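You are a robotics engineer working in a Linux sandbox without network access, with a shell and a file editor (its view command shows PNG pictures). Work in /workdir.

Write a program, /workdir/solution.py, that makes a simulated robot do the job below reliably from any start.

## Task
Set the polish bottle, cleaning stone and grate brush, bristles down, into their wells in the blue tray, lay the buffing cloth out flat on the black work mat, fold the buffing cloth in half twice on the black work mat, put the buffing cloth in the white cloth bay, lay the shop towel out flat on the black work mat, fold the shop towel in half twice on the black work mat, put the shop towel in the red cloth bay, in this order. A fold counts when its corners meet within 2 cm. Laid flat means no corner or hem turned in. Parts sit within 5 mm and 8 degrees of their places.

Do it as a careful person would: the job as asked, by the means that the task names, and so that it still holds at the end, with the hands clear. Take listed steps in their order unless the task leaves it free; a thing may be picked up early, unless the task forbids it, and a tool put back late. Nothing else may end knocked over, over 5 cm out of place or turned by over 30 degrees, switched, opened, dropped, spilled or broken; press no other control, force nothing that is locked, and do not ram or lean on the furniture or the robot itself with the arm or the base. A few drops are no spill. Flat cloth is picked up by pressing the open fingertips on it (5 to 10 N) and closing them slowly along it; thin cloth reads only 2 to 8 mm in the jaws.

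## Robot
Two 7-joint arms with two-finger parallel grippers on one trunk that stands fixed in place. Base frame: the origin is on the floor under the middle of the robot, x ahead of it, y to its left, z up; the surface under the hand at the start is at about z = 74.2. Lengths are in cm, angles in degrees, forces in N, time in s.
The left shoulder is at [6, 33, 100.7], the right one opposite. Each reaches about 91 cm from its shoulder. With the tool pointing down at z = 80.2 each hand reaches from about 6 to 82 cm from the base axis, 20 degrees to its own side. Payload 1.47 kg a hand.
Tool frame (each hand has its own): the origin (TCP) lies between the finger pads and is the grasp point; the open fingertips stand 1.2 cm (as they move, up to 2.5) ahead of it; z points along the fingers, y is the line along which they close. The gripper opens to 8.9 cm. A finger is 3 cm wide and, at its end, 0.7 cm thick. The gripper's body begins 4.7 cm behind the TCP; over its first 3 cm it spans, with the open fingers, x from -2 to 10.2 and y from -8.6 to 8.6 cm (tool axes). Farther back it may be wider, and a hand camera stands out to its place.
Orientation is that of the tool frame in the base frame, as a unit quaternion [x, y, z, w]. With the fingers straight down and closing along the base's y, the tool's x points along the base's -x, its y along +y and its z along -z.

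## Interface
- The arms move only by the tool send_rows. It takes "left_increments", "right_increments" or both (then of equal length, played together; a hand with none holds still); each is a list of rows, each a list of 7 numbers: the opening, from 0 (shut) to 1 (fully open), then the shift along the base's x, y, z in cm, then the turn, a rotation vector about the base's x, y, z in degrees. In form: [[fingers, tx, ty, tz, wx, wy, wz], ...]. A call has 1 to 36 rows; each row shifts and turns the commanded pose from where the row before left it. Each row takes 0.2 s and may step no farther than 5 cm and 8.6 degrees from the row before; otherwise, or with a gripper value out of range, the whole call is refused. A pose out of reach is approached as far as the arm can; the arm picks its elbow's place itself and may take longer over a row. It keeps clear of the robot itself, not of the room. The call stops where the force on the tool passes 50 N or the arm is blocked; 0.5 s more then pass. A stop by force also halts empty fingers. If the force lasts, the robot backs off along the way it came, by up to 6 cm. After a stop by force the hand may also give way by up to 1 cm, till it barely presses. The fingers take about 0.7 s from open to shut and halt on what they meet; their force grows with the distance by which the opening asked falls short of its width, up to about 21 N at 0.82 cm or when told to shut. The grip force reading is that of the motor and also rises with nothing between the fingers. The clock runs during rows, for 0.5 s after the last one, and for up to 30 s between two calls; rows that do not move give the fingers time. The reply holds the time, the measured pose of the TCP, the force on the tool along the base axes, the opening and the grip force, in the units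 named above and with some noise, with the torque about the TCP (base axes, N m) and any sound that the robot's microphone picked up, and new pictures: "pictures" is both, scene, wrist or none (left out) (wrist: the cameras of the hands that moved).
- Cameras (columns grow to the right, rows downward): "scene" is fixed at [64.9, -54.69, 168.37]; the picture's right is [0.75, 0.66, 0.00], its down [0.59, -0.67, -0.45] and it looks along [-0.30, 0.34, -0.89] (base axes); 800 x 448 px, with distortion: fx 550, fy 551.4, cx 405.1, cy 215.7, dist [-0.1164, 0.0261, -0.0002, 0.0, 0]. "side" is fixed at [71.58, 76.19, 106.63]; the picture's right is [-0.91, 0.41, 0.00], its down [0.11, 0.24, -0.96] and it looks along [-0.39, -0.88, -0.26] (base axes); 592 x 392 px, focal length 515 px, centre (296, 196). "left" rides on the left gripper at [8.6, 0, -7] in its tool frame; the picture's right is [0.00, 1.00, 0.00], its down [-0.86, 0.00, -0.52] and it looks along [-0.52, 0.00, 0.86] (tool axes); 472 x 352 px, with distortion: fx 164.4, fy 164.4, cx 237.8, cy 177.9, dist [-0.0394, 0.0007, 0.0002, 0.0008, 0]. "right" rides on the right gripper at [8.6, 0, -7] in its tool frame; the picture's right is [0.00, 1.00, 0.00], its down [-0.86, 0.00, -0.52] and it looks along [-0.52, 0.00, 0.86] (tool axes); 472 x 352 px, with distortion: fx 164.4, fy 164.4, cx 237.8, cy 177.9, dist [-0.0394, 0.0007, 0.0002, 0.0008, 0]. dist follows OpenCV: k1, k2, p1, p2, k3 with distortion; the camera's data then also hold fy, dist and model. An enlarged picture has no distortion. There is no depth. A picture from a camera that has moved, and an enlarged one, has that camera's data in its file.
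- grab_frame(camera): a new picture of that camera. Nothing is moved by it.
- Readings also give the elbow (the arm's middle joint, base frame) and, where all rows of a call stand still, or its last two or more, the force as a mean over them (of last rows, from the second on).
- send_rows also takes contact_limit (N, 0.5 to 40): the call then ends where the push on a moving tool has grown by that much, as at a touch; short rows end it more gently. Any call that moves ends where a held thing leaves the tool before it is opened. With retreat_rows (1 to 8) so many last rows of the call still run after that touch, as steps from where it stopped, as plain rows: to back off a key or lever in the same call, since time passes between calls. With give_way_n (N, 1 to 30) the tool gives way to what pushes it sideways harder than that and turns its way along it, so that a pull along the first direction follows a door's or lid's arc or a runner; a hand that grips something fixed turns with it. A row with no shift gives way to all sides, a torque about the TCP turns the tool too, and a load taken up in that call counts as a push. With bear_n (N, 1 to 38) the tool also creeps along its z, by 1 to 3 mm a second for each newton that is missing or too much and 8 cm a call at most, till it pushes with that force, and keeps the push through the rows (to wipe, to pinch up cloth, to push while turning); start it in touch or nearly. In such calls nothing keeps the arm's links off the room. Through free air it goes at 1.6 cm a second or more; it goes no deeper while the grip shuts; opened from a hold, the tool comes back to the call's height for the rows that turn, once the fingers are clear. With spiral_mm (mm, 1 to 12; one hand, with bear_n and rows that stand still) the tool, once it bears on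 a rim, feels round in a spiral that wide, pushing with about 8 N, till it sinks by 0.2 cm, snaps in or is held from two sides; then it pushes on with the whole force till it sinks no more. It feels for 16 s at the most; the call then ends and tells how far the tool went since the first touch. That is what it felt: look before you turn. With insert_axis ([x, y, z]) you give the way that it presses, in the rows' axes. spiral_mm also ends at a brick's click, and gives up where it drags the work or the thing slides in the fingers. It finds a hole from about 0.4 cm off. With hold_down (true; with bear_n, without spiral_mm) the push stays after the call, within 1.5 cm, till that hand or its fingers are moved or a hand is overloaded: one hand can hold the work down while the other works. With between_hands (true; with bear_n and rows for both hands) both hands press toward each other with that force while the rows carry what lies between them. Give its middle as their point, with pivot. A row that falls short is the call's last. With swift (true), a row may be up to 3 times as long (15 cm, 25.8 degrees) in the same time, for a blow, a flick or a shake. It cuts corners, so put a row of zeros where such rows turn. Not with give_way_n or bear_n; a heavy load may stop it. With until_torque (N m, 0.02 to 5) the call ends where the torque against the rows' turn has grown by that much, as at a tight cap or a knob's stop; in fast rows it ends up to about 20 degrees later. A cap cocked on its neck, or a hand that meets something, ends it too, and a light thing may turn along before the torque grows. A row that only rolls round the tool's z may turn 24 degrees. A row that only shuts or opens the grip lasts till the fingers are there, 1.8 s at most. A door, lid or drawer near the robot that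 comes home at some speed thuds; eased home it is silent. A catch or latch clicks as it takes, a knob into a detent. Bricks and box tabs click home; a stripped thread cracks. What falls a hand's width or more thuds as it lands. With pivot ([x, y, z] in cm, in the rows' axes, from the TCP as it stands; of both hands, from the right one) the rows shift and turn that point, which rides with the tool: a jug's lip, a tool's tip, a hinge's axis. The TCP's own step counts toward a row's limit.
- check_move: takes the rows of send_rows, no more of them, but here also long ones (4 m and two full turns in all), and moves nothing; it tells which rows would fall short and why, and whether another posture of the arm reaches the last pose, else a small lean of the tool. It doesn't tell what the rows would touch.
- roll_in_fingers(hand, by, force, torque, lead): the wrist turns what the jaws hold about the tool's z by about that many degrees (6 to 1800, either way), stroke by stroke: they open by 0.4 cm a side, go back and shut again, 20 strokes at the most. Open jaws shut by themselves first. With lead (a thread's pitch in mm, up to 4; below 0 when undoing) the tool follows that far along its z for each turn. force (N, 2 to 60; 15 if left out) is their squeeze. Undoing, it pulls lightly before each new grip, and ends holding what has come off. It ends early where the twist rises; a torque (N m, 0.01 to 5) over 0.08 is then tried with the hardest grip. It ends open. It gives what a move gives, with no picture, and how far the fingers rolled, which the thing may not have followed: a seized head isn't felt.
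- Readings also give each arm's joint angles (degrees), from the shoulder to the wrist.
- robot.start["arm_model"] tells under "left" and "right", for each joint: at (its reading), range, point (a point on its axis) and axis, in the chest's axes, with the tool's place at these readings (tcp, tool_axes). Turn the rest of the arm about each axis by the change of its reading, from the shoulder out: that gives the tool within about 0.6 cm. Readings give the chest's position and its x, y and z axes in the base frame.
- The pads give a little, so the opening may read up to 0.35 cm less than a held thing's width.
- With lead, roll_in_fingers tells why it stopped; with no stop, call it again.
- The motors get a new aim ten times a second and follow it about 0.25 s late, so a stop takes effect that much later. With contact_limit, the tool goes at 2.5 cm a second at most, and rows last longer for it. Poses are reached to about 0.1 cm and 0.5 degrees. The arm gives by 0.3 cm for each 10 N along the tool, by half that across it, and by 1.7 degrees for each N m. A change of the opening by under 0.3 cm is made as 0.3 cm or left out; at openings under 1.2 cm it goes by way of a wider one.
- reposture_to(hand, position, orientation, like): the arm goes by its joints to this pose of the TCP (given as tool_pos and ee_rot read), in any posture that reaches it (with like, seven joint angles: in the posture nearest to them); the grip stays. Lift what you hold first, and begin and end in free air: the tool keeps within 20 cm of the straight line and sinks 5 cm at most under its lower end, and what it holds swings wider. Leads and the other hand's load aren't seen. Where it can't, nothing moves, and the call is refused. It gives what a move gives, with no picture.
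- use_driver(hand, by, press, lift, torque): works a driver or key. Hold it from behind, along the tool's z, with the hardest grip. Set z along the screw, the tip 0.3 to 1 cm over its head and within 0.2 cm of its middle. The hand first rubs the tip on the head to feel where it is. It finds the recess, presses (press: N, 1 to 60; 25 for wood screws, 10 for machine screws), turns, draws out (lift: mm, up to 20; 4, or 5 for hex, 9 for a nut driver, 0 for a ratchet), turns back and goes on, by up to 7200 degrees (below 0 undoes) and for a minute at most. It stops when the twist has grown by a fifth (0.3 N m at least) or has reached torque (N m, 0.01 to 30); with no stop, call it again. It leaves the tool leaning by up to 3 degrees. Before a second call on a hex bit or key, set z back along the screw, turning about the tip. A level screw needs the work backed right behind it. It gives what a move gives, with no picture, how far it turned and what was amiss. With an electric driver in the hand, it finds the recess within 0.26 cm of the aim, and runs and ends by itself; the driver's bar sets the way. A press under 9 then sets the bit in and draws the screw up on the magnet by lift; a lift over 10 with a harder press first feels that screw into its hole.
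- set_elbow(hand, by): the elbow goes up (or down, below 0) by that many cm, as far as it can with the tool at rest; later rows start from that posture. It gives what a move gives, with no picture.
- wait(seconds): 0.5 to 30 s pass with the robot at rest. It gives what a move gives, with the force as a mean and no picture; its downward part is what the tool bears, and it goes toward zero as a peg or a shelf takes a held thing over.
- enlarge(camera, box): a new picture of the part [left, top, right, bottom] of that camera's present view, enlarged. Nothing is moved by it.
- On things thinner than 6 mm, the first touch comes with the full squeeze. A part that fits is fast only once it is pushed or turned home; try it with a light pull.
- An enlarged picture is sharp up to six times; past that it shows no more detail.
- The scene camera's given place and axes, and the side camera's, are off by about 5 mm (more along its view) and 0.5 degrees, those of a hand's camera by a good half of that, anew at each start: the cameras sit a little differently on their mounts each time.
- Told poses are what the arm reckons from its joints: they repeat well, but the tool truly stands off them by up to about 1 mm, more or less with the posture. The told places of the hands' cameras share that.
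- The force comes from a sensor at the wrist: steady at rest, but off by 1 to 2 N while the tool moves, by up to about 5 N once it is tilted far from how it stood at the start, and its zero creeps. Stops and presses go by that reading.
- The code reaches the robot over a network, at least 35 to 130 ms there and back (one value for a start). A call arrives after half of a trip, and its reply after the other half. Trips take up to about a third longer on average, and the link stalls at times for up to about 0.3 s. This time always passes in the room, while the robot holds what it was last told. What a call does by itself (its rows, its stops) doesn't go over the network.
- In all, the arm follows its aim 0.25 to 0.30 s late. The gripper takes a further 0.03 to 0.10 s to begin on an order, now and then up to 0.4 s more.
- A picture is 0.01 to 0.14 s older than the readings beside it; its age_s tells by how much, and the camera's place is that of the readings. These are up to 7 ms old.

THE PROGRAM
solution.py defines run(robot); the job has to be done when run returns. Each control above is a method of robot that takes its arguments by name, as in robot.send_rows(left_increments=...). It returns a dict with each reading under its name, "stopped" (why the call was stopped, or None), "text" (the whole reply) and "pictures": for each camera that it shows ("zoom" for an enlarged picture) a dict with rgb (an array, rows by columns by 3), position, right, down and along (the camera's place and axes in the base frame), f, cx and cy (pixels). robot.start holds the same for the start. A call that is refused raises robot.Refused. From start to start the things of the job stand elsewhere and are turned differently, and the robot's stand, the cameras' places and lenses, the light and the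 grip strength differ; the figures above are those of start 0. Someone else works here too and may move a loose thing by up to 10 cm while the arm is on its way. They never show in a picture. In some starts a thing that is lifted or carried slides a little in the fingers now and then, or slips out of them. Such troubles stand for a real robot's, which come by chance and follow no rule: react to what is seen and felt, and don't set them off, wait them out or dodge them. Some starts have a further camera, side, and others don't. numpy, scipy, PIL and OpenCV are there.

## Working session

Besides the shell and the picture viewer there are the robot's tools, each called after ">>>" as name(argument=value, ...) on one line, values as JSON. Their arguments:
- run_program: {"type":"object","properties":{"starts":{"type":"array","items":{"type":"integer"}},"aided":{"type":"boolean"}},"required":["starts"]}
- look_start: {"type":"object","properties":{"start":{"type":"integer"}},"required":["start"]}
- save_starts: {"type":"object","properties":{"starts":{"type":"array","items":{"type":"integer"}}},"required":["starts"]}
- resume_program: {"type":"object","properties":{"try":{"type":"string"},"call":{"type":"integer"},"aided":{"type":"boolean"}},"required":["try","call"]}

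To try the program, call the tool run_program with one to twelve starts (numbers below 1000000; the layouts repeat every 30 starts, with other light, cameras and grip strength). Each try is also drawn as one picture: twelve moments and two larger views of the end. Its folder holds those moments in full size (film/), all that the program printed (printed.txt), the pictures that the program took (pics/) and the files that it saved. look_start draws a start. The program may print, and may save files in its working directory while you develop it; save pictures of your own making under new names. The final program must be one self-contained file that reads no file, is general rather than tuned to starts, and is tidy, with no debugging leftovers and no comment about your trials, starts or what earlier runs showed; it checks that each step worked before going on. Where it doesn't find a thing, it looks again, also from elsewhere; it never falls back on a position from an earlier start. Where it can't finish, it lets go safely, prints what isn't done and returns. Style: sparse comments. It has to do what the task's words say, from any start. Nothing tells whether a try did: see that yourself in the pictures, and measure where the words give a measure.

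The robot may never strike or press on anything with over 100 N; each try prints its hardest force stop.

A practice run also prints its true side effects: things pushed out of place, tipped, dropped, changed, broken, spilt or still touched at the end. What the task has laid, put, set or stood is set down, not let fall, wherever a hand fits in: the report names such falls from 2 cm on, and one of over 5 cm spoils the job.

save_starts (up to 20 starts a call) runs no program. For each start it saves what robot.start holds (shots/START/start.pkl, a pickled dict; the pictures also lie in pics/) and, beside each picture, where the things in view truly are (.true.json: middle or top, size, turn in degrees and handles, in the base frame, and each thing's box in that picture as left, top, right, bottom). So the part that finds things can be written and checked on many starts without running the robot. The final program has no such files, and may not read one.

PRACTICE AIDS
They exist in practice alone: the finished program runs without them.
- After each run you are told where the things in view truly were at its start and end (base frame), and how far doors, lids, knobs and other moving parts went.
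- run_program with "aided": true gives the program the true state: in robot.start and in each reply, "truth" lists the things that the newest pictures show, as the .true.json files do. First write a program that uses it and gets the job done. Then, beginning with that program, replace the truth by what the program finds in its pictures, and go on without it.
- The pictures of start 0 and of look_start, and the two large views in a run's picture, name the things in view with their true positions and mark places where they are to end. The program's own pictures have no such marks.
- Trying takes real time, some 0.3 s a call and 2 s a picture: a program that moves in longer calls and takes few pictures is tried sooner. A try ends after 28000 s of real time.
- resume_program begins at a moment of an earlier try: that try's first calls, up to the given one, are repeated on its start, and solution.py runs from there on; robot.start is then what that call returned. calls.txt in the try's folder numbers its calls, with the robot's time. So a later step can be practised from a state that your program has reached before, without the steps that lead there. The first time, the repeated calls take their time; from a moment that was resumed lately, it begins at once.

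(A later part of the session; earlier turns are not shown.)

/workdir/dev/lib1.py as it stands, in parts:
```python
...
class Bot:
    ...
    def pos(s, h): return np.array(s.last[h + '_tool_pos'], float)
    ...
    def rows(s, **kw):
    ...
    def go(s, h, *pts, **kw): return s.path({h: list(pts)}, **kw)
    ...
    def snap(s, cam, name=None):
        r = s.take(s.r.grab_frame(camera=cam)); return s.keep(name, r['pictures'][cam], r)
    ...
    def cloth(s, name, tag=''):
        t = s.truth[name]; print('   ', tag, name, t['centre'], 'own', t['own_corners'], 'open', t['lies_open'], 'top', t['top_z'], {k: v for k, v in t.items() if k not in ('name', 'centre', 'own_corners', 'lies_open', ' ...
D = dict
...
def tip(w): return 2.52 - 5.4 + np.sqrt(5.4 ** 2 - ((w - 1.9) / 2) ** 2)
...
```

View /workdir/view/m.png

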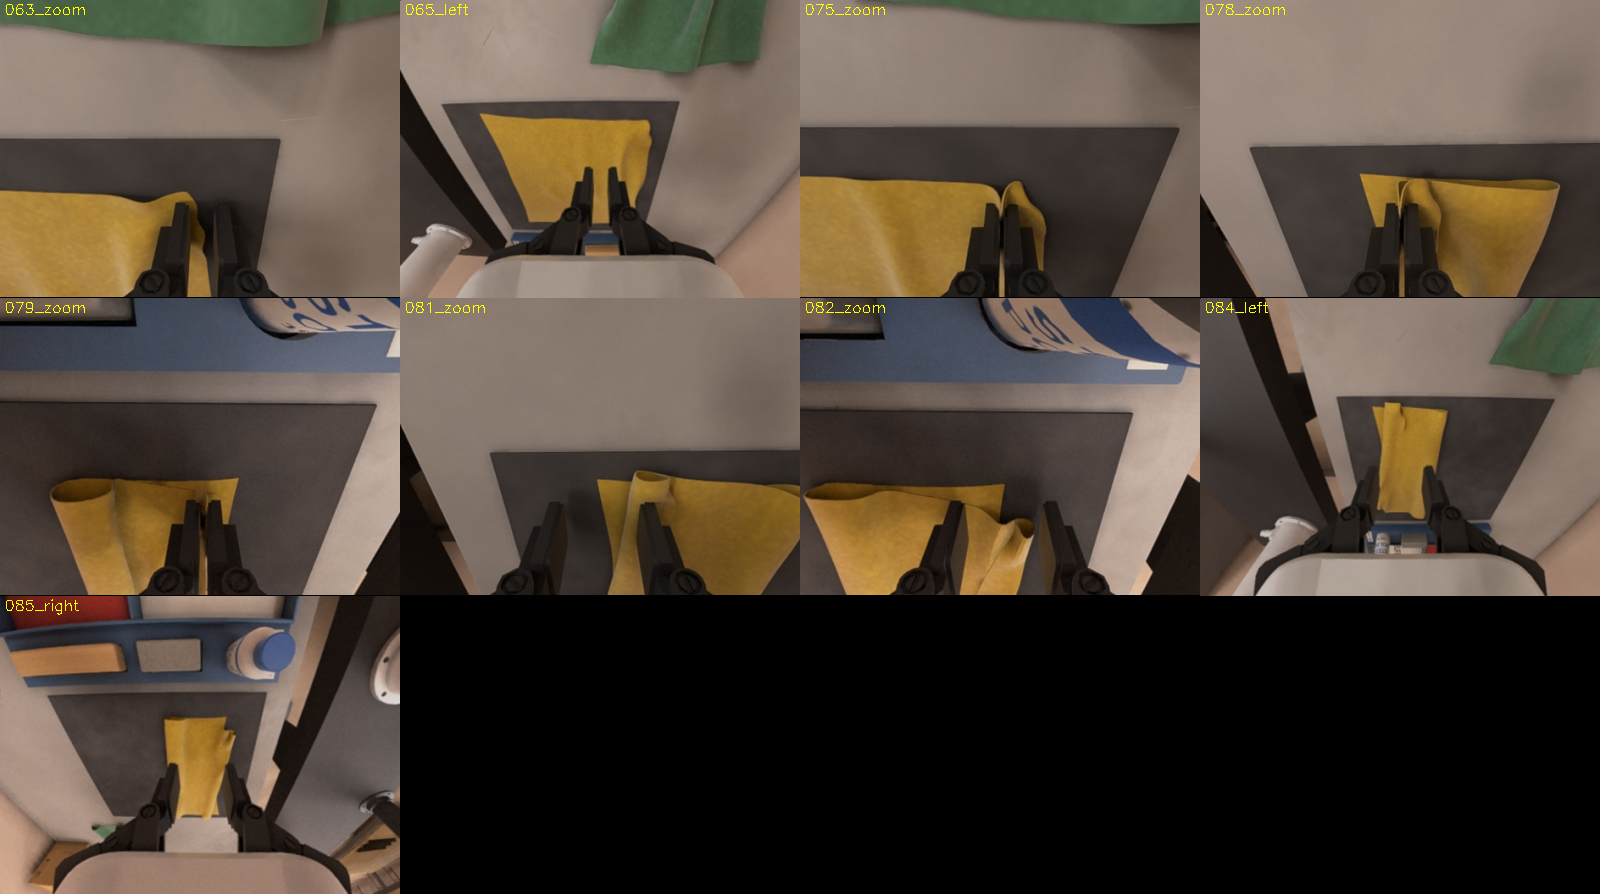

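```bash
cd /workdir; ls; ls dev runs; cat dev/lib1.py
```

```text
dev
pics
runs
shots
solution.py
start0
view
dev:
e1.py
e2.py
e3.py
e4.py
e5.py
e6.py
e7.py
e8.py
e9.py
geo.py
lib0.py
lib1.py
mont.py
mt.py
show.sh
summ.py
summ2.py
t1.py

runs:
003_start0
004_start8
005_start0
006_start0
007_start8
008_start8
009_start8
010_start8
011_start8
012_start8
013_start8
014_start8
import numpy as np, cv2, time, pickle, os
from scipy.spatial.transform import Rotation as Rot
np.set_printoptions(precision=2, suppress=True, linewidth=200)
DOWN = np.diag([-1., 1., -1.])
H = ('left', 'right')
SH = {'left': np.array([6, 33.]), 'right': np.array([6, -33.])}
def Rz(a): return Rot.from_euler('z', a, degrees=True).as_matrix()
def ori(yaw, lean=(0, 0)):
    "lean: horizontal vector, direction in which the fingers point, length in degrees"
    return Rot.from_rotvec([lean[1], -lean[0], 0], degrees=True).as_matrix() @ Rz(yaw) @ DOWN
def heading(h, p):
    d = np.array(p[:2]) - SH[h]; return np.degrees(np.arctan2(d[1], d[0]))
def pick_yaw(h, p, yaw, period=180, near=None):
    hd = heading(h, p); lo, hi = (hd + 5, hd + 340) if h == 'left' else (hd - 340, hd - 5)
    c = [yaw + k * period for k in range(-8, 9) if lo <= yaw + k * period <= hi]
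    return min(c, key=lambda a: abs(a - (near if near is not None else (lo + hi) / 2)))
class Bot:
    def __init__(s, robot):
        s.r = robot; s.last = robot.start; s.truth = {}; s.t0 = time.time()
        s.grip = {h: 1. if robot.start[h + '_opening'] > 8.5 else (0. if robot.start[h + '_opening'] < 1 else robot.start[h + '_opening'] / 8.9) for h in H}
        s.take(robot.start); s.n = 0
    def take(s, r):
        if 'left_tool_pos' in r: s.last = r
        for t in r.get('truth', []) or []: s.truth[t['name']] = t
        return r
    def pos(s, h): return np.array(s.last[h + '_tool_pos'], float)
    def R(s, h): return Rot.from_quat(s.last[h + '_ee_rot']).as_matrix()
    def lean(s, h):
        z = s.R(h)[:, 2]; n = np.hypot(z[0], z[1])
        return z[:2] / max(n, 1e-9) * np.degrees(np.arctan2(n, -z[2]))
    def yaw(s, h):
        x = (ori(0, s.lean(h)) @ DOWN).T @ s.R(h)[:, 0]; a = np.degrees(np.arctan2(-x[1], -x[0]))
        j7 = s.last[h + '_joint angles'][6]; hd = heading(h, s.pos(h))
        guess = hd + 177 + j7 if h == 'left' else hd - 165 - j7
        return a + 360 * round((guess - a) / 360)
    def show(s, tag, hs=H):
        r = s.last
        print(tag, 't', r['time_s'], f'real {time.time()-s.t0:.0f}', 'stop', r['stopped'], *[f"| {h[0]} {s.pos(h)} yaw {s.yaw(h):.1f} F {r[h+'_ft_force']} op {r[h+'_opening']} gf {r[h+'_gripper_force']}" for h in hs])
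    def rows(s, **kw):
        n = max(len(kw.get(h + '_increments', [])) for h in H)
        for i in range(0, n, 36):
            k = dict(kw)
            for h in H:
                if h + '_increments' in k:
                    k[h + '_increments'] = [[float(v) for v in row] for row in k[h + '_increments'][i:i + 36]]
                    s.grip[h] = k[h + '_increments'][-1][0]
            r = s.take(s.r.send_rows(**k))
            if r['stopped']: break
        return r
    def path(s, paths, step=4., turn=8., **kw):
        "paths: hand -> list of dict(p, yaw, lean, g, n)"
        out = {h: [] for h in paths}
        cur = {h: dict(p=s.pos(h), yaw=s.yaw(h), lean=s.lean(h), g=s.grip[h]) for h in paths}
        for i in range(len(next(iter(paths.values())))):
            nxt = {}; n = 1
            for h, p in paths.items():
                c = cur[h]; q = dict(c); q.update({k: (np.array(v, float) if k in ('p', 'lean') else v) for k, v in p[i].items() if v is not None})
                if 'd' in q: q['p'] = q['p'] + q.pop('d')
                if 'z' in q: q['p'] = np.r_[q['p'][:2], q.pop('z')]
                n = max(n, q.pop('n', 1), int(np.ceil(np.linalg.norm(q['p'] - c['p']) / step - 1e-6)), int(np.ceil((abs(q['yaw'] - c['yaw']) + np.linalg.norm(q['lean'] - c['lean'])) / turn)))
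                nxt[h] = q
            for h, q in nxt.items():
                c = cur[h]; R0 = ori(c['yaw'], c['lean'])
                for k in range(1, n + 1):
                    t = k / n; R1 = ori(c['yaw'] + t * (q['yaw'] - c['yaw']), c['lean'] + t * (q['lean'] - c['lean']))
                    out[h].append([c['g'] + t * (q['g'] - c['g']), *((q['p'] - c['p']) / n), *Rot.from_matrix(R1 @ R0.T).as_rotvec(degrees=True)]); R0 = R1
                    out[h][-1][0] = min(1, max(0, out[h][-1][0]))
            cur = nxt
        return s.rows(**{h + '_increments': v for h, v in out.items()}, **kw)
    def go(s, h, *pts, **kw): return s.path({h: list(pts)}, **kw)
    def keep(s, name, p, r):
        if name: pickle.dump(dict(p, truth=r.get('truth'), pose={k: v for k, v in s.last.items() if k != 'pictures'}), open(f'{name}.pkl', 'wb'))
        return p
    def snap(s, cam, name=None):
        r = s.take(s.r.grab_frame(camera=cam)); return s.keep(name, r['pictures'][cam], r)
    def zoom(s, cam, box, name=None):
        r = s.take(s.r.enlarge(camera=cam, box=[int(v) for v in box])); return s.keep(name, r['pictures']['zoom'], r)
    def zoom_at(s, cam, X, rad, name=None):
        p = s.r.start['pictures'].get(cam) if s.r.start.get('pictures') else None
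        if p is None:
            s.cams = getattr(s, 'cams', {})
            if cam not in s.cams: s.cams[cam] = s.snap(cam)
            p = s.cams[cam]
        d = np.array(X) - p['position']; z = d @ p['along']; u = p['cx'] + p['f'] * (d @ p['right']) / z; v = p['cy'] + p['f'] * (d @ p['down']) / z
        w = p['f'] * rad / z; hh, ww = p['rgb'].shape[:2]; k = hh / ww
        return s.zoom(cam, [max(0, u - w), max(0, v - w * k), min(ww, u + w), min(hh, v + w * k)], name)
    def cloth(s, name, tag=''):
        t = s.truth[name]; print('   ', tag, name, t['centre'], 'own', t['own_corners'], 'open', t['lies_open'], 'top', t['top_z'], {k: v for k, v in t.items() if k not in ('name', 'centre', 'own_corners', 'lies_open', 'top_z', 'box', 'corners')})
D = dict
def aided_parts(b):
    T = b.truth; tr = np.array(T['care kit tray']['centre'][:2]); h = 'right'
    b.path({'left': [D(p=[35, 40, 104], yaw=90)]})
    for name, off, zg, w in (('polish bottle', (-12.95, 9.5), 81.5, 3.8), ('cleaning stone', (-4.05, 9.55), 78.4, 3.1), ('grate brush', (9.2, 9.55), 78.4, 2.9)):
      for attempt in range(4):
        b.snap('scene'); b.snap('right')
        t = T[name]; c = np.array(t['centre'][:2]); well = tr + off
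        y1 = pick_yaw(h, well, 0)
        y0 = pick_yaw(h, c, t['yaw'] + 90, near=y1) if name != 'polish bottle' else y1
        g = (w + 2.4) / 8.9
        b.go(h, D(z=94), D(p=[*c, 94], yaw=y0, g=g)); b.snap('right')
        if np.linalg.norm(np.array(T[name]['centre'][:2]) - c) > .3: print('moved', T[name]); continue
        b.go(h, D(z=zg + 3), D(z=zg, n=3)); b.show('at ' + name, [h])
        b.go(h, D(g=0, n=3), D(n=2)); b.show('shut', [h])
        r = b.go(h, D(z=zg + 6), D(p=[*well, zg + 6], yaw=y1), D(z=zg + 2.5)); b.show('over', [h])
        if r['stopped']: b.go(h, D(z=94)); b.snap('right'); print(T[name]); continue
        b.go(h, D(p=[*well, zg - .5], yaw=y1, lean=(0, 0), n=6), contact_limit=4); b.show('down', [h])
        b.go(h, D(g=(w + 1) / 8.9, n=2), D(n=2), D(z=94))
        b.snap('right'); print(T[name]); break
def tip(w): return 2.52 - 5.4 + np.sqrt(5.4 ** 2 - ((w - 1.9) / 2) ** 2)
def pinch(b, spots, w=4., z=74.1, force=7, n=8, high=83):
    "spots: hand -> (xy, yaw)"
    b.path({h: [D(z=max(high, b.pos(h)[2])), D(p=[*p, high], yaw=y, g=w / 8.9, lean=(0, 0)), D(z=z + tip(w) + 1.2)] for h, (p, y) in spots.items()})
    for h, (p, y) in spots.items():
        b.go(h, D(p=[*p, z + tip(w) - .6], yaw=y, lean=(0, 0), n=6), contact_limit=3); b.show('touch', [h])
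        b.go(h, D(n=3), D(g=0, n=n), D(n=2), bear_n=force); b.show('pinched', [h])
def both(b, pts, half, cy, **kw):
    return b.path({h: [D(p=[q[0], cy + s * half, q[1]], yaw=s * 270, lean=(0, 0), **(q[2] if len(q) > 2 else {})) for q in pts] for h, s in zip(H, (1, -1))}, **kw)
ZB = [100, 60, 372, 260]
def pinch(b, spots, w=4., z=74.1, force=7, n=5, high=83):
    "spots: hand -> (xy, yaw)"
    b.path({h: [D(z=max(high, b.pos(h)[2])), D(p=[*p, high], yaw=y, g=w / 8.9, lean=(0, 0)), D(z=z + tip(w) + 1.0)] for h, (p, y) in spots.items()})
    for h, (p, y) in spots.items():
        b.go(h, D(p=[*p, z + tip(w) - .6], yaw=y, lean=(0, 0), n=6), contact_limit=3); b.show('touch', [h])
        b.go(h, D(n=3), D(g=1.4 / 8.9, n=n), D(g=0, n=1), D(n=2), bear_n=force); b.show('pinched', [h])
def plough(b, h, inner, out, yaw, w=4., z=74.2, thick=.2, force=7, share=1., n=5, high=81, tilt=None):
    "inner: xy of the inner pad face; out: unit vector to the outer finger; share: part of the closing done by the outer finger"
    out = np.array(out, float); tilt = np.degrees(thick / (w + .7)) if tilt is None else tilt
    lean = -out * tilt
    c = np.array(inner) + out * w / 2 - lean * np.pi / 180 * tip(w)
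    b.go(h, D(z=max(high, b.pos(h)[2])), D(p=[*c, high], yaw=yaw, g=w / 8.9, lean=lean), D(z=z + thick + tip(w) + .8))
    b.go(h, D(p=[*c, z + tip(w) - .6], yaw=yaw, lean=lean, n=6), contact_limit=3); b.show('touch', [h])
    k = -(share - .5) * np.r_[out, 0]
    b.go(h, D(n=3), D(g=1.4 / 8.9, d=k * (w - 1.4), n=n), D(g=0, d=k * 1.1, n=1), D(n=2), bear_n=force); b.show('pinched', [h])
def plough(b, spots, w=3.8, z=74.2, thick=.1, force=5, share=1., n=4, high=81, mid=1.25):
    "spots: hand -> (inner pad xy, unit vector to the outer finger, yaw)"
    tilt = np.degrees(thick / (w + .7)); P = {}
    for h, (inner, out, yaw) in spots.items():
        out = np.array(out, float); lean = -out * tilt
        P[h] = (np.array(inner) + out * w / 2 - lean * np.pi / 180 * tip(w), out, yaw, lean)
    b.path({h: [D(z=max(high, b.pos(h)[2])), D(p=[*c, high], yaw=yaw, g=w / 8.9, lean=lean), D(z=z + thick + tip(w) + .8)] for h, (c, out, yaw, lean) in P.items()})
    for h, (c, out, yaw, lean) in P.items():
        b.go(h, D(p=[*c, z + tip(w) - .6], yaw=yaw, lean=lean, n=6), contact_limit=3); b.show('touch', [h]); zt = b.pos(h)[2] + tip(1) - tip(w)
        k = -(share - .5) * np.r_[out, 0]
        b.go(h, D(n=2), D(g=mid / 8.9, d=k * (w - mid), n=n), bear_n=force); b.show('half', [h])
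        b.go(h, D(p=np.r_[c, zt + .03] + k * (w - mid), n=1), D(g=0, d=k * (mid - .3), n=1), D(n=2)); b.show('pinched', [h])
```

```bash
cd /workdir; cat dev/e9.py; cat dev/geo.py dev/mt.py dev/show.sh; cat shots/8/pics/000_scene.true.json
```

```text
def run(robot):
    b = Bot(robot); N = 'buffing cloth'; cy = -11.1
    zt = 74.3 + 2.5
    both(b, [(56.5, 80, D(g=1.3 / 8.9)), (57, zt + 1.2), (58, zt - .1, D(n=3)), (60, zt - .1, D(n=4))], 11.6, -10.8, step=3); b.show('ironed'); b.zoom('left', ZB); b.cloth(N)
    both(b, [(60, 82), (52, 88)], 12, cy); b.snap('left'); b.cloth(N)
    c = np.array(b.truth[N]['own_corners'])[:, :2]
    plough(b, {'left': (c[3] + [-2.4, -1.6], (1, 0), 270), 'right': (c[2] + [-2.4, 1.6], (1, 0), -270)}, z=74.2, w=3.6)
    b.zoom('left', ZB); b.cloth(N)
    P0 = {h: b.pos(h) for h in H}; E = {'left': c[0] + [2.2, -1.9], 'right': c[1] + [2.2, 1.9]}
    arc = [(.04, 3), (.2, 7), (.5, 9.5), (.8, 6.5), (.95, 3), (1, 1.2)]
    b.path({h: [D(p=[*(P0[h][:2] + t * (E[h] - P0[h][:2])), 76.8 + z], lean=(0, 0)) for t, z in arc] for h in H}, step=2); b.show('over'); b.zoom('left', ZB); b.zoom('right', ZB); b.cloth(N)
    b.path({h: [D(d=[-2, 0, 0], g=.45, n=3)] for h in H}); b.zoom('left', ZB); b.zoom('right', ZB); b.cloth(N)
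    both(b, [(32, 82), (38, 90)], 12, cy); b.show('away'); b.snap('left'); b.snap('right'); b.cloth(N)
import numpy as np, cv2, pickle, json
np.set_printoptions(precision=2, suppress=True, linewidth=200)
def proj(p, X):
    X = np.asarray(X, float); d = X - np.asarray(p['position'])
    z = d @ np.asarray(p['along']); x = d @ np.asarray(p['right']) / z; y = d @ np.asarray(p['down']) / z
    if p.get('dist') is not None:
        k1, k2, p1, p2, k3 = p['dist']; r2 = x * x + y * y; k = 1 + r2 * (k1 + r2 * (k2 + r2 * k3))
        x, y = x * k + 2 * p1 * x * y + p2 * (r2 + 2 * x * x), y * k + p1 * (r2 + 2 * y * y) + 2 * p2 * x * y
    return np.stack([p['cx'] + p['f'] * x, p['cy'] + p.get('fy', p['f']) * y], -1)
def ortho(p, x0, x1, y0, y1, z, res=10):
    xs = np.arange(x0, x1, 1 / res); ys = np.arange(y0, y1, 1 / res)
    X, Y = np.meshgrid(xs, ys, indexing='ij')
    uv = proj(p, np.stack([X, Y, np.full_like(X, z)], -1)).astype(np.float32)
    return cv2.remap(p['rgb'], uv[..., 0] - .5, uv[..., 1] - .5, cv2.INTER_CUBIC)
def load(f):
    if f.endswith('.pkl'): return pickle.load(open(f, 'rb'))
    p = json.load(open(f[:-4] + '.json')); p['rgb'] = cv2.imread(f)[:, :, ::-1].copy(); return p
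import sys, cv2, numpy as np
# usage: mt.py out cols width files...
out, cols, w = sys.argv[1], int(sys.argv[2]), int(sys.argv[3])
ims = []
for f in sys.argv[4:]:
    im = cv2.imread(f); h = int(im.shape[0] * w / im.shape[1])
    im = cv2.resize(im, (w, h), interpolation=cv2.INTER_CUBIC if w > im.shape[1] else cv2.INTER_AREA)
    cv2.putText(im, f.split('/')[-1][:-4], (4, 14), 0, .5, (0, 255, 255), 1); ims.append(im)
rows = []
for i in range(0, len(ims), cols):
    r = ims[i:i + cols]; H = max(x.shape[0] for x in r)
    r = [np.vstack([x, np.zeros((H - x.shape[0], w, 3), np.uint8)]) for x in r]
    r += [np.zeros((H, w, 3), np.uint8)] * (cols - len(r)); rows.append(np.hstack(r))
cv2.imwrite(out, np.vstack(rows))
d=$(ls -d runs/* | tail -1); echo $d; cut -c1-${1:-330} $d/printed.txt | sed 's/the force on the tool changed by as much as was asked; the commanded pose now lies on the row.s line, as far along as the tool got/TOUCH/'; tail -1 $d/calls.txt
{"time_s": 0.0, "things": [{"name": "polish bottle", "centre": [54.2, -4.1, 80.1], "size": [3.8, 3.8, 11.9], "yaw": 105.0, "tilt": 0, "foot_top_z": [74.2, 86.1], "box": [341, 191, 362, 244]}, {"name": "cleaning stone", "centre": [52.4, -17.3, 76.3], "size": [3.1, 7.1, 4.2], "yaw": -41.0, "tilt": 0, "foot_top_z": [74.2, 78.4], "box": [354, 184, 377, 212]}, {"name": "grate brush", "centre": [35.8, -12.0, 76.1], "size": [2.9, 14.1, 3.8], "yaw": 14.0, "tilt": 0, "foot_top_z": [74.2, 78.0], "box": [417, 188, 448, 233]}, {"name": "buffing cloth", "centre": [37.0, 22.6, 74.6], "corners": [[46.5, 35.3, 74.1], [26.5, 36.2, 74.1], [28.3, 9.6, 74.1], [46.9, 9.1, 74.1]], "top_z": 76.9, "own_corners": [[26.5, 36.2, 74.1], [28.3, 9.6, 74.1], [46.9, 9.1, 74.1], [46.5, 35.3, 74.1]], "lies_open": 0.62, "box": [386, 268, 520, 399]}, {"name": "black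 work mat", "top": [45.6, -11.1, 74.2], "size": [33.6, 36.0], "yaw": -90.0}, {"name": "white cloth bay", "top": [36.6, -45.3, 74.3], "size": [18.0, 17.6], "yaw": -90.0}, {"name": "shop towel", "centre": [62.3, 23.3, 74.9], "corners": [[72.6, 36.9, 74.1], [53.8, 36.0, 75.1], [50.6, 10.3, 74.2], [72.7, 11.2, 74.1]], "top_z": 77.6, "own_corners": [[54.3, 36.2, 74.1], [50.6, 10.3, 74.2], [72.7, 11.2, 74.1], [72.6, 36.9, 74.1]], "lies_open": 0.61, "box": [218, 272, 368, 411]}, {"name": "red cloth bay", "top": [54.6, -45.3, 74.3], "size": [18.0, 17.6], "yaw": -90.0}, {"name": "care kit tray", "centre": [45.6, -42.1, 75.5], "size": [25.2, 36.4, 3.0], "yaw": -90.0, "tilt": 0, "foot_top_z": [74.0, 77.0], "box": [323, 130, 457, 182]}]}
```

View /workdir/start0/pics/000_scene.png

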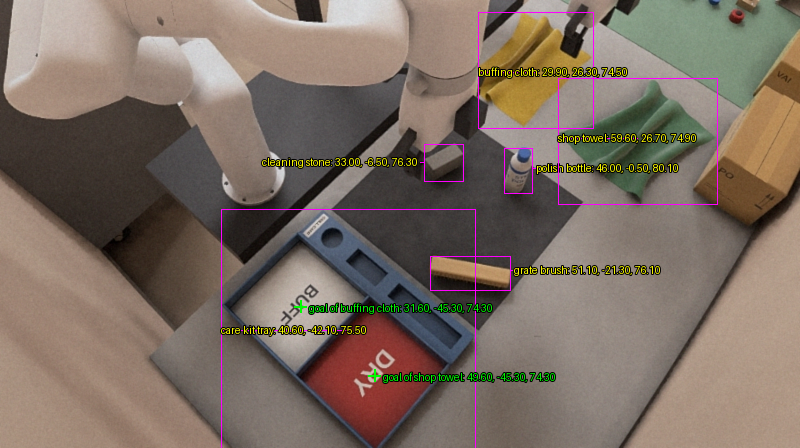

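```bash
cd /workdir; ls runs/014_start8 runs/014_start8/* | head -60; cat runs/014_start8/printed.txt | cut -c1-300; cat runs/013_start8/calls.txt | tail -30
```

```text
runs/014_start8/calls.txt
runs/014_start8/film.png
runs/014_start8/printed.txt
runs/014_start8/solution.py

runs/014_start8:
calls.txt
film
film.png
pics
printed.txt
solution.py

runs/014_start8/film:
00_48s.png
01_53s.png
02_59s.png
03_64s.png
04_69s.png
05_77s.png
06_77s.png
07_85s.png
08_92s.png
09_99s.png
10_105s.png
11_109s.png

runs/014_start8/pics:
060_right.json
060_right.png
063_zoom.json
063_zoom.png
065_left.json
065_left.png
075_zoom.json
075_zoom.png
078_zoom.json
078_zoom.png
079_zoom.json
079_zoom.png
081_zoom.json
081_zoom.png
082_zoom.json
082_zoom.png
084_left.json
084_left.png
085_right.json
085_right.png
ironed t 85.4 real 9 stop None | l [59.94  0.82 76.87] yaw 270.0 F [-1.4, 1.1, 4.8] op 1.33 gf 0.6 | r [ 59.89 -22.41  76.9 ] yaw -269.9 F [-1.9, -0.1, 3.2] op 1.27 gf 0.8
     buffing cloth [47.6, -10.5, 74.3] own [[33.4, 4.0, 74.3], [33.6, -24.0, 74.3], [58.7, -24.0, 74.2], [58.1, 1.9, 74.2]] open 0.95 top 75.5 {}
     buffing cloth [47.6, -10.4, 74.3] own [[33.4, 4.0, 74.3], [33.6, -24.0, 74.3], [58.7, -24.0, 74.3], [58.1, 1.9, 74.3]] open 0.95 top 75.5 {}
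touch t 92.0 real 18 stop stopped in row 6 (left hand): the force on the tool changed by as much as was asked; the commanded pose now lies on the row's line, as far along as the tool got | l [57.59  0.28 76.83] yaw 269.6 F [0.0, 0.1, 1.0] op 3.59 gf 0.0
half t 93.8 real 22 stop None | l [56.7   0.21 76.86] yaw 269.7 F [3.2, -0.5, 4.5] op 1.04 gf 1.2
pinched t 95.2 real 26 stop None | l [55.79  0.29 76.79] yaw 269.7 F [2.2, -0.8, 2.9] op 0.23 gf 2.4
touch t 96.8 real 29 stop stopped in row 5 (right hand): the force on the tool changed by as much as was asked; the commanded pose now lies on the row's line, as far along as the tool got | r [ 58.21 -22.4   76.73] yaw -270.0 F [0.2, 0.0, 0.1] op 3.64 gf 0.3
half t 99.2 real 35 stop None | r [ 57.07 -22.26  76.83] yaw -269.8 F [2.5, 0.7, 2.5] op 0.99 gf 0.3
pinched t 100.6 real 41 stop None | r [ 56.52 -22.4   76.8 ] yaw -269.8 F [1.8, 1.2, 2.8] op 0.36 gf 7.4
     buffing cloth [47.3, -10.5, 74.4] own [[33.6, 4.1, 74.3], [33.7, -24.0, 74.3], [56.4, -24.2, 75.1], [56.3, 1.6, 74.2]] open 0.88 top 75.9 {}
over t 104.8 real 57 stop None | l [35.55  1.73 78.12] yaw 269.4 F [-0.4, -8.7, -0.3] op 0.23 gf 2.2 | r [ 35.62 -21.85  77.85] yaw -269.8 F [0.5, 9.0, 0.6] op 0.36 gf 7.7
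     buffing cloth [38.5, -9.9, 75.0] own [[33.3, 4.1, 74.3], [33.7, -23.9, 74.3], [35.6, -23.7, 76.0], [36.8, 3.0, 74.7]] open 0.37 top 77.1 {}
     buffing cloth [38.7, -9.5, 74.5] own [[33.3, 4.1, 74.3], [33.7, -23.9, 74.3], [33.1, -21.6, 74.7], [36.4, 4.5, 74.5]] open 0.44 top 75.9 {}
away t 108.6 real 70 stop None | l [37.96  0.95 89.99] yaw 270.2 F [-0.1, 0.4, 0.2] op 3.95 gf 0.1 | r [ 37.89 -23.09  89.93] yaw -270.4 F [0.4, 0.1, -0.3] op 3.95 gf 0.0
     buffing cloth [38.7, -9.6, 74.5] own [[33.3, 4.1, 74.3], [33.7, -23.9, 74.3], [33.1, -21.6, 74.7], [37.0, 4.0, 74.4]] open 0.44 top 75.9 {}
17 39.3 s send_rows
18 43.6 s send_rows
19 45.5 s send_rows
20 45.5 s grab_frame
21 48.1 s send_rows
22 48.2 s grab_frame
23 53.4 s send_rows
24 55.2 s send_rows
25 56.8 s send_rows
26 58.6 s send_rows
27 60.0 s send_rows
28 61.6 s send_rows
29 63.9 s send_rows
30 65.3 s send_rows
31 65.4 s enlarge
32 65.4 s enlarge
33 66.6 s send_rows
34 66.6 s enlarge
35 66.6 s enlarge
36 69.0 s send_rows
37 69.2 s grab_frame
38 72.2 s send_rows
39 72.2 s grab_frame
40 77.0 s send_rows
41 77.1 s enlarge
42 78.3 s send_rows
43 78.3 s enlarge
44 81.1 s send_rows
45 81.2 s grab_frame
46 81.2 s grab_frame
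```

```bash
cd /workdir; for r in 005 006 007 008 009 010 011 012 013; do echo == $r; grep -h "gf" runs/${r}_*/printed.txt | grep -v "^touch" | sed -E 's/stop (None|.*got) \|/|/; s/real [0-9]+//; s/yaw [-0-9.]+//g' | grep -E "op 0\.|op 1\.[0-2]" | cut -c1-200; done
```

```text
== 005
over t 13.9  stop stopped in row 5 (right hand): the held thing left the tool; the commanded pose is now the measured one | r [45.44 -1.55 93.99]  F [-0.1, -0.6, 0.3] op 0.0 gf 17.0
down t 29.7  | r [ 27.62 -32.63  80.96]  F [0.3, 0.0, 0.3] op 0.0 gf 17.0
rest 0.15 t 82.8  | l [45.33  2.06 79.04]  F [-0.1, 0.1, 0.1] op 1.28 gf 0.0
rest 0 t 86.5  | l [45.32  2.   79.  ]  F [-0.3, 0.2, 0.6] op 0.0 gf 17.5
== 006
over t 15.4  stop stopped in row 8 (right hand): the held thing left the tool; the commanded pose is now the measured one | r [ 35.32 -19.12  87.45]  F [-0.3, -0.1, -0.1] op 0.0 gf 17.3
shut t 22.3  | r [ 38.39 -16.84  81.46]  F [0.5, -0.3, 0.2] op 0.0 gf 15.7
over t 24.6  | r [ 27.72 -32.63  84.04]  F [0.0, -0.3, 0.3] op 0.0 gf 16.3
down t 26.4  | r [ 27.64 -32.58  80.94]  F [0.4, 0.0, 0.1] op 0.0 gf 15.5
over t 37.5  stop stopped in row 5 (right hand): the held thing left the tool; the commanded pose is now the measured one | r [ 33.82 -12.55  84.4 ]  F [-0.2, 0.0, 0.2] op 0.0 gf 15.4
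rest 0 t 100.9  | l [44.96  2.01 76.64]  F [-0.1, -0.1, 0.1] op 0.0 gf 16.3
== 007
pinched t 65.5  | l [44.12 33.27 76.56]  F [-1.0, 0.1, 6.9] op 0.23 gf 3.5
pinched t 73.7  | r [44.37 11.34 76.6 ]  F [-0.2, 0.4, 7.5] op 0.21 gf 22.1
lifted t 75.1  | l [44.14 33.29 81.6 ]  F [0.3, 0.4, -0.2] op 0.23 gf 2.4 | r [44.3  11.19 81.14]  F [0.3, -0.2, -0.3] op 0.21 gf 22.2
lifted t 77.0  | l [40.11 33.26 96.61]  F [-0.1, 0.6, -0.2] op 0.23 gf 2.8 | r [40.29 11.22 96.21]  F [0.3, 0.0, -0.3] op 0.21 gf 21.7
lifted t 78.8  | l [ 36.08  33.32 108.58]  F [0.3, 0.1, -0.4] op 0.23 gf 2.7 | r [ 36.26  11.2  108.09]  F [0.5, 0.0, -0.5] op 0.21 gf 22.1
== 008
shut t 80.0  | l [ 36.08  33.29 108.53]  F [0.1, 0.0, -0.4] op 0.23 gf 2.2 | r [ 36.28  11.18 108.14]  F [0.5, 0.1, -0.3] op 0.21 gf 22.2
carried t 83.0  | l [ 31.71   0.25 103.02]  F [0.1, 0.4, -0.3] op 0.23 gf 3.2 | r [ 31.54 -22.5  102.93]  F [0.2, 0.3, -0.5] op 0.21 gf 21.9
laid t 87.7  | l [54.97  0.34 77.14]  F [0.0, 1.1, 2.3] op 0.36 gf 6.0 | r [ 55.04 -22.48  77.05]  F [0.0, 0.4, 0.8] op 0.21 gf 22.3
== 009
carried t 82.0  | l [ 31.68   0.21 103.04]  F [-0.2, 0.2, -0.6] op 0.23 gf 2.2 | r [ 31.59 -22.52 102.92]  F [0.5, 0.2, -0.5] op 0.21 gf 22.2
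laid t 86.7  | l [54.52  0.37 79.03]  F [-0.1, 0.3, 0.1] op 0.23 gf 2.5 | r [ 54.52 -22.5   79.04]  F [0.3, 0.1, -0.2] op 0.21 gf 22.1
landed t 88.3  | l [53.16  0.15 76.88]  F [-1.7, 0.0, 4.7] op 0.29 gf 3.9 | r [ 53.42 -22.42  77.06]  F [0.6, -0.6, 6.5] op 0.21 gf 21.5
pinched t 103.7  | l [45.94  1.76 76.78]  F [-0.3, 0.2, 6.8] op 0.23 gf 9.0
pinched t 113.5  | r [ 45.24 -21.12  76.8 ]  F [-1.4, -0.1, 7.7] op 0.47 gf 7.3
lifted t 115.5  | l [45.95  1.77 90.79]  F [0.5, 0.0, -0.2] op 0.21 gf 8.4 | r [ 45.16 -21.25  90.54]  F [0.2, 0.5, 0.3] op 0.21 gf 21.7
laid t 119.6  | l [52.46  1.78 77.51]  F [0.1, -0.6, -0.6] op 0.23 gf 9.2 | r [ 51.67 -21.11  77.48]  F [-2.8, 0.8, 6.3] op 0.21 gf 21.9
== 010
half 11.05 t 82.6  | l [ 39.99   6.05 105.96]  F [0.2, 0.2, 0.2] op 0.23 gf 2.5 | r [ 39.96 -15.99 105.93]  F [0.3, 0.0, -0.3] op 0.21 gf 21.7
half 11.5 t 84.4  | l [ 40.01   6.5  105.96]  F [0.2, -0.1, -0.2] op 0.23 gf 2.6 | r [ 40.06 -16.51 106.02]  F [0.4, 0.6, -0.2] op 0.21 gf 22.2
half 11.8 t 86.3  | l [ 39.98   6.66 106.08]  F [0.1, -2.8, 0.0] op 0.23 gf 3.1 | r [ 39.9  -16.61 106.07]  F [0.4, 3.0, -0.3] op 0.21 gf 21.5
half 12.1 t 88.2  | l [ 40.03   7.14 106.06]  F [-0.1, -3.8, -0.1] op 0.23 gf 3.0 | r [ 40.   -17.13 105.95]  F [0.3, 4.1, -0.3] op 0.21 gf 21.8
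half 12.4 t 90.0  | l [ 39.97   7.34 105.94]  F [0.0, -3.5, -0.1] op 0.23 gf 2.4 | r [ 40.03 -17.41 106.04]  F [0.2, 3.9, -0.4] op 0.21 gf 21.9
half 11.8 t 91.8  | l [ 40.06   7.04 105.96]  F [0.0, 0.1, -0.3] op 0.23 gf 2.6 | r [ 40.02 -16.96 105.92]  F [0.3, -0.1, -0.3] op 0.21 gf 22.4
half 10.5 t 93.7  | l [ 39.92   5.43 106.04]  F [0.3, 0.3, -0.5] op 0.23 gf 3.1 | r [ 39.99 -15.5  106.01]  F [0.3, -0.1, -0.3] op 0.21 gf 21.7
half 10.5 t 95.6  | l [ 40.02   6.83 105.96]  F [0.0, -0.1, -0.1] op 0.23 gf 3.1 | r [ 40.05 -16.8  106.01]  F [0.5, -0.2, -0.4] op 0.21 gf 21.9
== 011
pinched t 135.3  | r [ 47.04 -10.12  76.81]  F [-0.8, -0.1, 6.4] op 0.23 gf 4.0
lifted t 136.5  | l [41.94 21.86 92.07]  F [0.2, 0.2, -0.3] op 3.95 gf 0.0 | r [ 47.01 -10.25  81.48]  F [0.6, -0.1, -0.2] op 0.23 gf 3.5
lifted t 138.2  | l [41.95 21.85 92.07]  F [0.4, 0.3, -0.6] op 3.95 gf 0.1 | r [ 47.03 -10.2   91.49]  F [0.5, -0.1, -0.3] op 0.23 gf 3.4
laid t 142.3  | l [41.95 21.86 92.07]  F [0.1, 0.4, -0.4] op 3.95 gf 0.0 | r [ 47.03 -16.31  77.68]  F [0.4, -0.3, 1.3] op 0.23 gf 4.5
== 012
pinched t 132.8  | r [ 43.4  -17.93  76.8 ]  F [-3.9, 0.2, 7.0] op 0.6 gf 7.0
up t 134.3  | r [ 43.41 -18.04  78.56]  F [0.6, 0.0, -0.2] op 0.39 gf 2.9
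pinched t 148.8  | r [47.06 -1.58 76.81]  F [-4.3, -1.5, 22.6] op 0.65 gf 4.9
up t 150.3  | r [47.   -2.08 77.61]  F [0.7, 0.0, 0.1] op 0.21 gf 21.8
== 013
half t 58.6  | l [44.76 33.62 76.6 ]  F [1.2, 0.7, 5.3] op 0.83 gf 0.0
pinched t 60.0  | l [44.12 33.63 76.64]  F [0.8, 0.5, 3.4] op 0.21 gf 11.3
half t 63.9  | r [45.15 10.8  76.61]  F [1.0, 0.5, 4.2] op 1.09 gf 0.0
pinched t 65.3  | r [44.51 10.8  76.56]  F [1.4, -0.1, 4.0] op 0.23 gf 7.1
lifted t 66.6  | l [44.01 33.76 80.95]  F [0.3, 0.6, 0.0] op 0.21 gf 11.0 | r [43.84 10.56 80.71]  F [0.3, 0.0, -0.2] op 0.23 gf 7.0
lifted t 69.0  | l [ 35.94  34.02 104.5 ]  F [0.2, -0.4, 0.0] op 0.21 gf 11.2 | r [ 35.91  10.46 104.56]  F [0.1, 0.7, -0.4] op 0.23 gf 7.0
carried t 72.2  | l [ 31.59   0.75 104.5 ]  F [0.3, -3.1, 0.1] op 0.21 gf 10.6 | r [ 31.67 -23.18 104.4 ]  F [0.0, 3.8, -0.6] op 0.23 gf 7.4
laid t 77.0  | l [57.04  0.81 77.23]  F [0.7, -2.6, 0.4] op 0.21 gf 11.0 | r [ 56.94 -23.06  77.09]  F [0.5, 2.5, -0.3] op 0.23 gf 7.0
```

```bash
cd /workdir; cat > dev/e10.py <<'EOF'
def run(robot):
    b = Bot(robot); h = 'left'; N = 'buffing cloth'
    def S(t): r = b.last; print('  ', t, 't', r['time_s'], 'z', b.pos(h)[2], 'F', r[h + '_ft_force'], 'op', r[h + '_opening'], 'gf', r[h + '_gripper_force'], r['stopped'] and r['stopped'][:60])
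    def row(gs, **kw): return b.rows(left_increments=[[g / 8.9, 0, 0, 0, 0, 0, 0] for g in gs], **kw)
    def touch(p, w):
        b.go(h, D(z=80), D(p=[*p, 80], yaw=270, g=w / 8.9, lean=(0, 0)), D(z=74.3 + tip(w) + .6))
        b.go(h, D(z=74.2 + tip(w) - .6, n=5), contact_limit=3); S('touch')
    def rel():
        row([3, 3]); b.go(h, D(z=80))
    print('air'); b.go(h, D(p=[45, 0, 82], yaw=270))
    for seq in ([3], [0], [3], [2.5, 2, 1.5, 1, .5, 0], [0, 0], [3], [1.25], [0], [.6], [0], [.35], [0]):
        row(seq); S(str(seq))
    print('V1'); touch((45, 0), 3); row([3, 3, 0, 0, 0], bear_n=6); S('shut'); row([0]); S('again'); b.go(h, D(d=[0, 0, .5])); S('up'); b.go(h, D(d=[0, 0, -.3])); rel()
    print('V2'); touch((45, -4), 3); row([3, 3, 2.5, 2, 1.6], bear_n=6); S('half'); row([0]); S('shut'); b.go(h, D(d=[0, 0, .5])); S('up'); b.go(h, D(d=[0, 0, -.3])); rel()
    print('V3'); touch((45, -8), 3); row([3, 3, 2.5, 2, 1.6], bear_n=6); S('half'); b.go(h, D(d=[0, 0, .15])); S('unload'); row([0]); S('shut'); b.go(h, D(d=[0, 0, .5])); S('up'); b.go(h, D(d=[0, 0, -.3])); rel()
    print('V4'); touch((45, -12), 3); row([3, 3, 2.5, 2, 1.5, 1, .5, 0, 0], bear_n=6); S('shut'); b.go(h, D(d=[0, 0, .3])); S('up'); row([.6]); S('.6'); row([0]); S('shut'); rel()
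    print('V5'); touch((45, -16), 3); row([0]); S('shut'); b.go(h, D(d=[0, 0, .5])); S('up'); b.go(h, D(d=[0, 0, -.3])); rel()
    b.snap('left'); b.cloth(N)
EOF
cat dev/lib1.py dev/e10.py > solution.py
```

```text
(no output)
```

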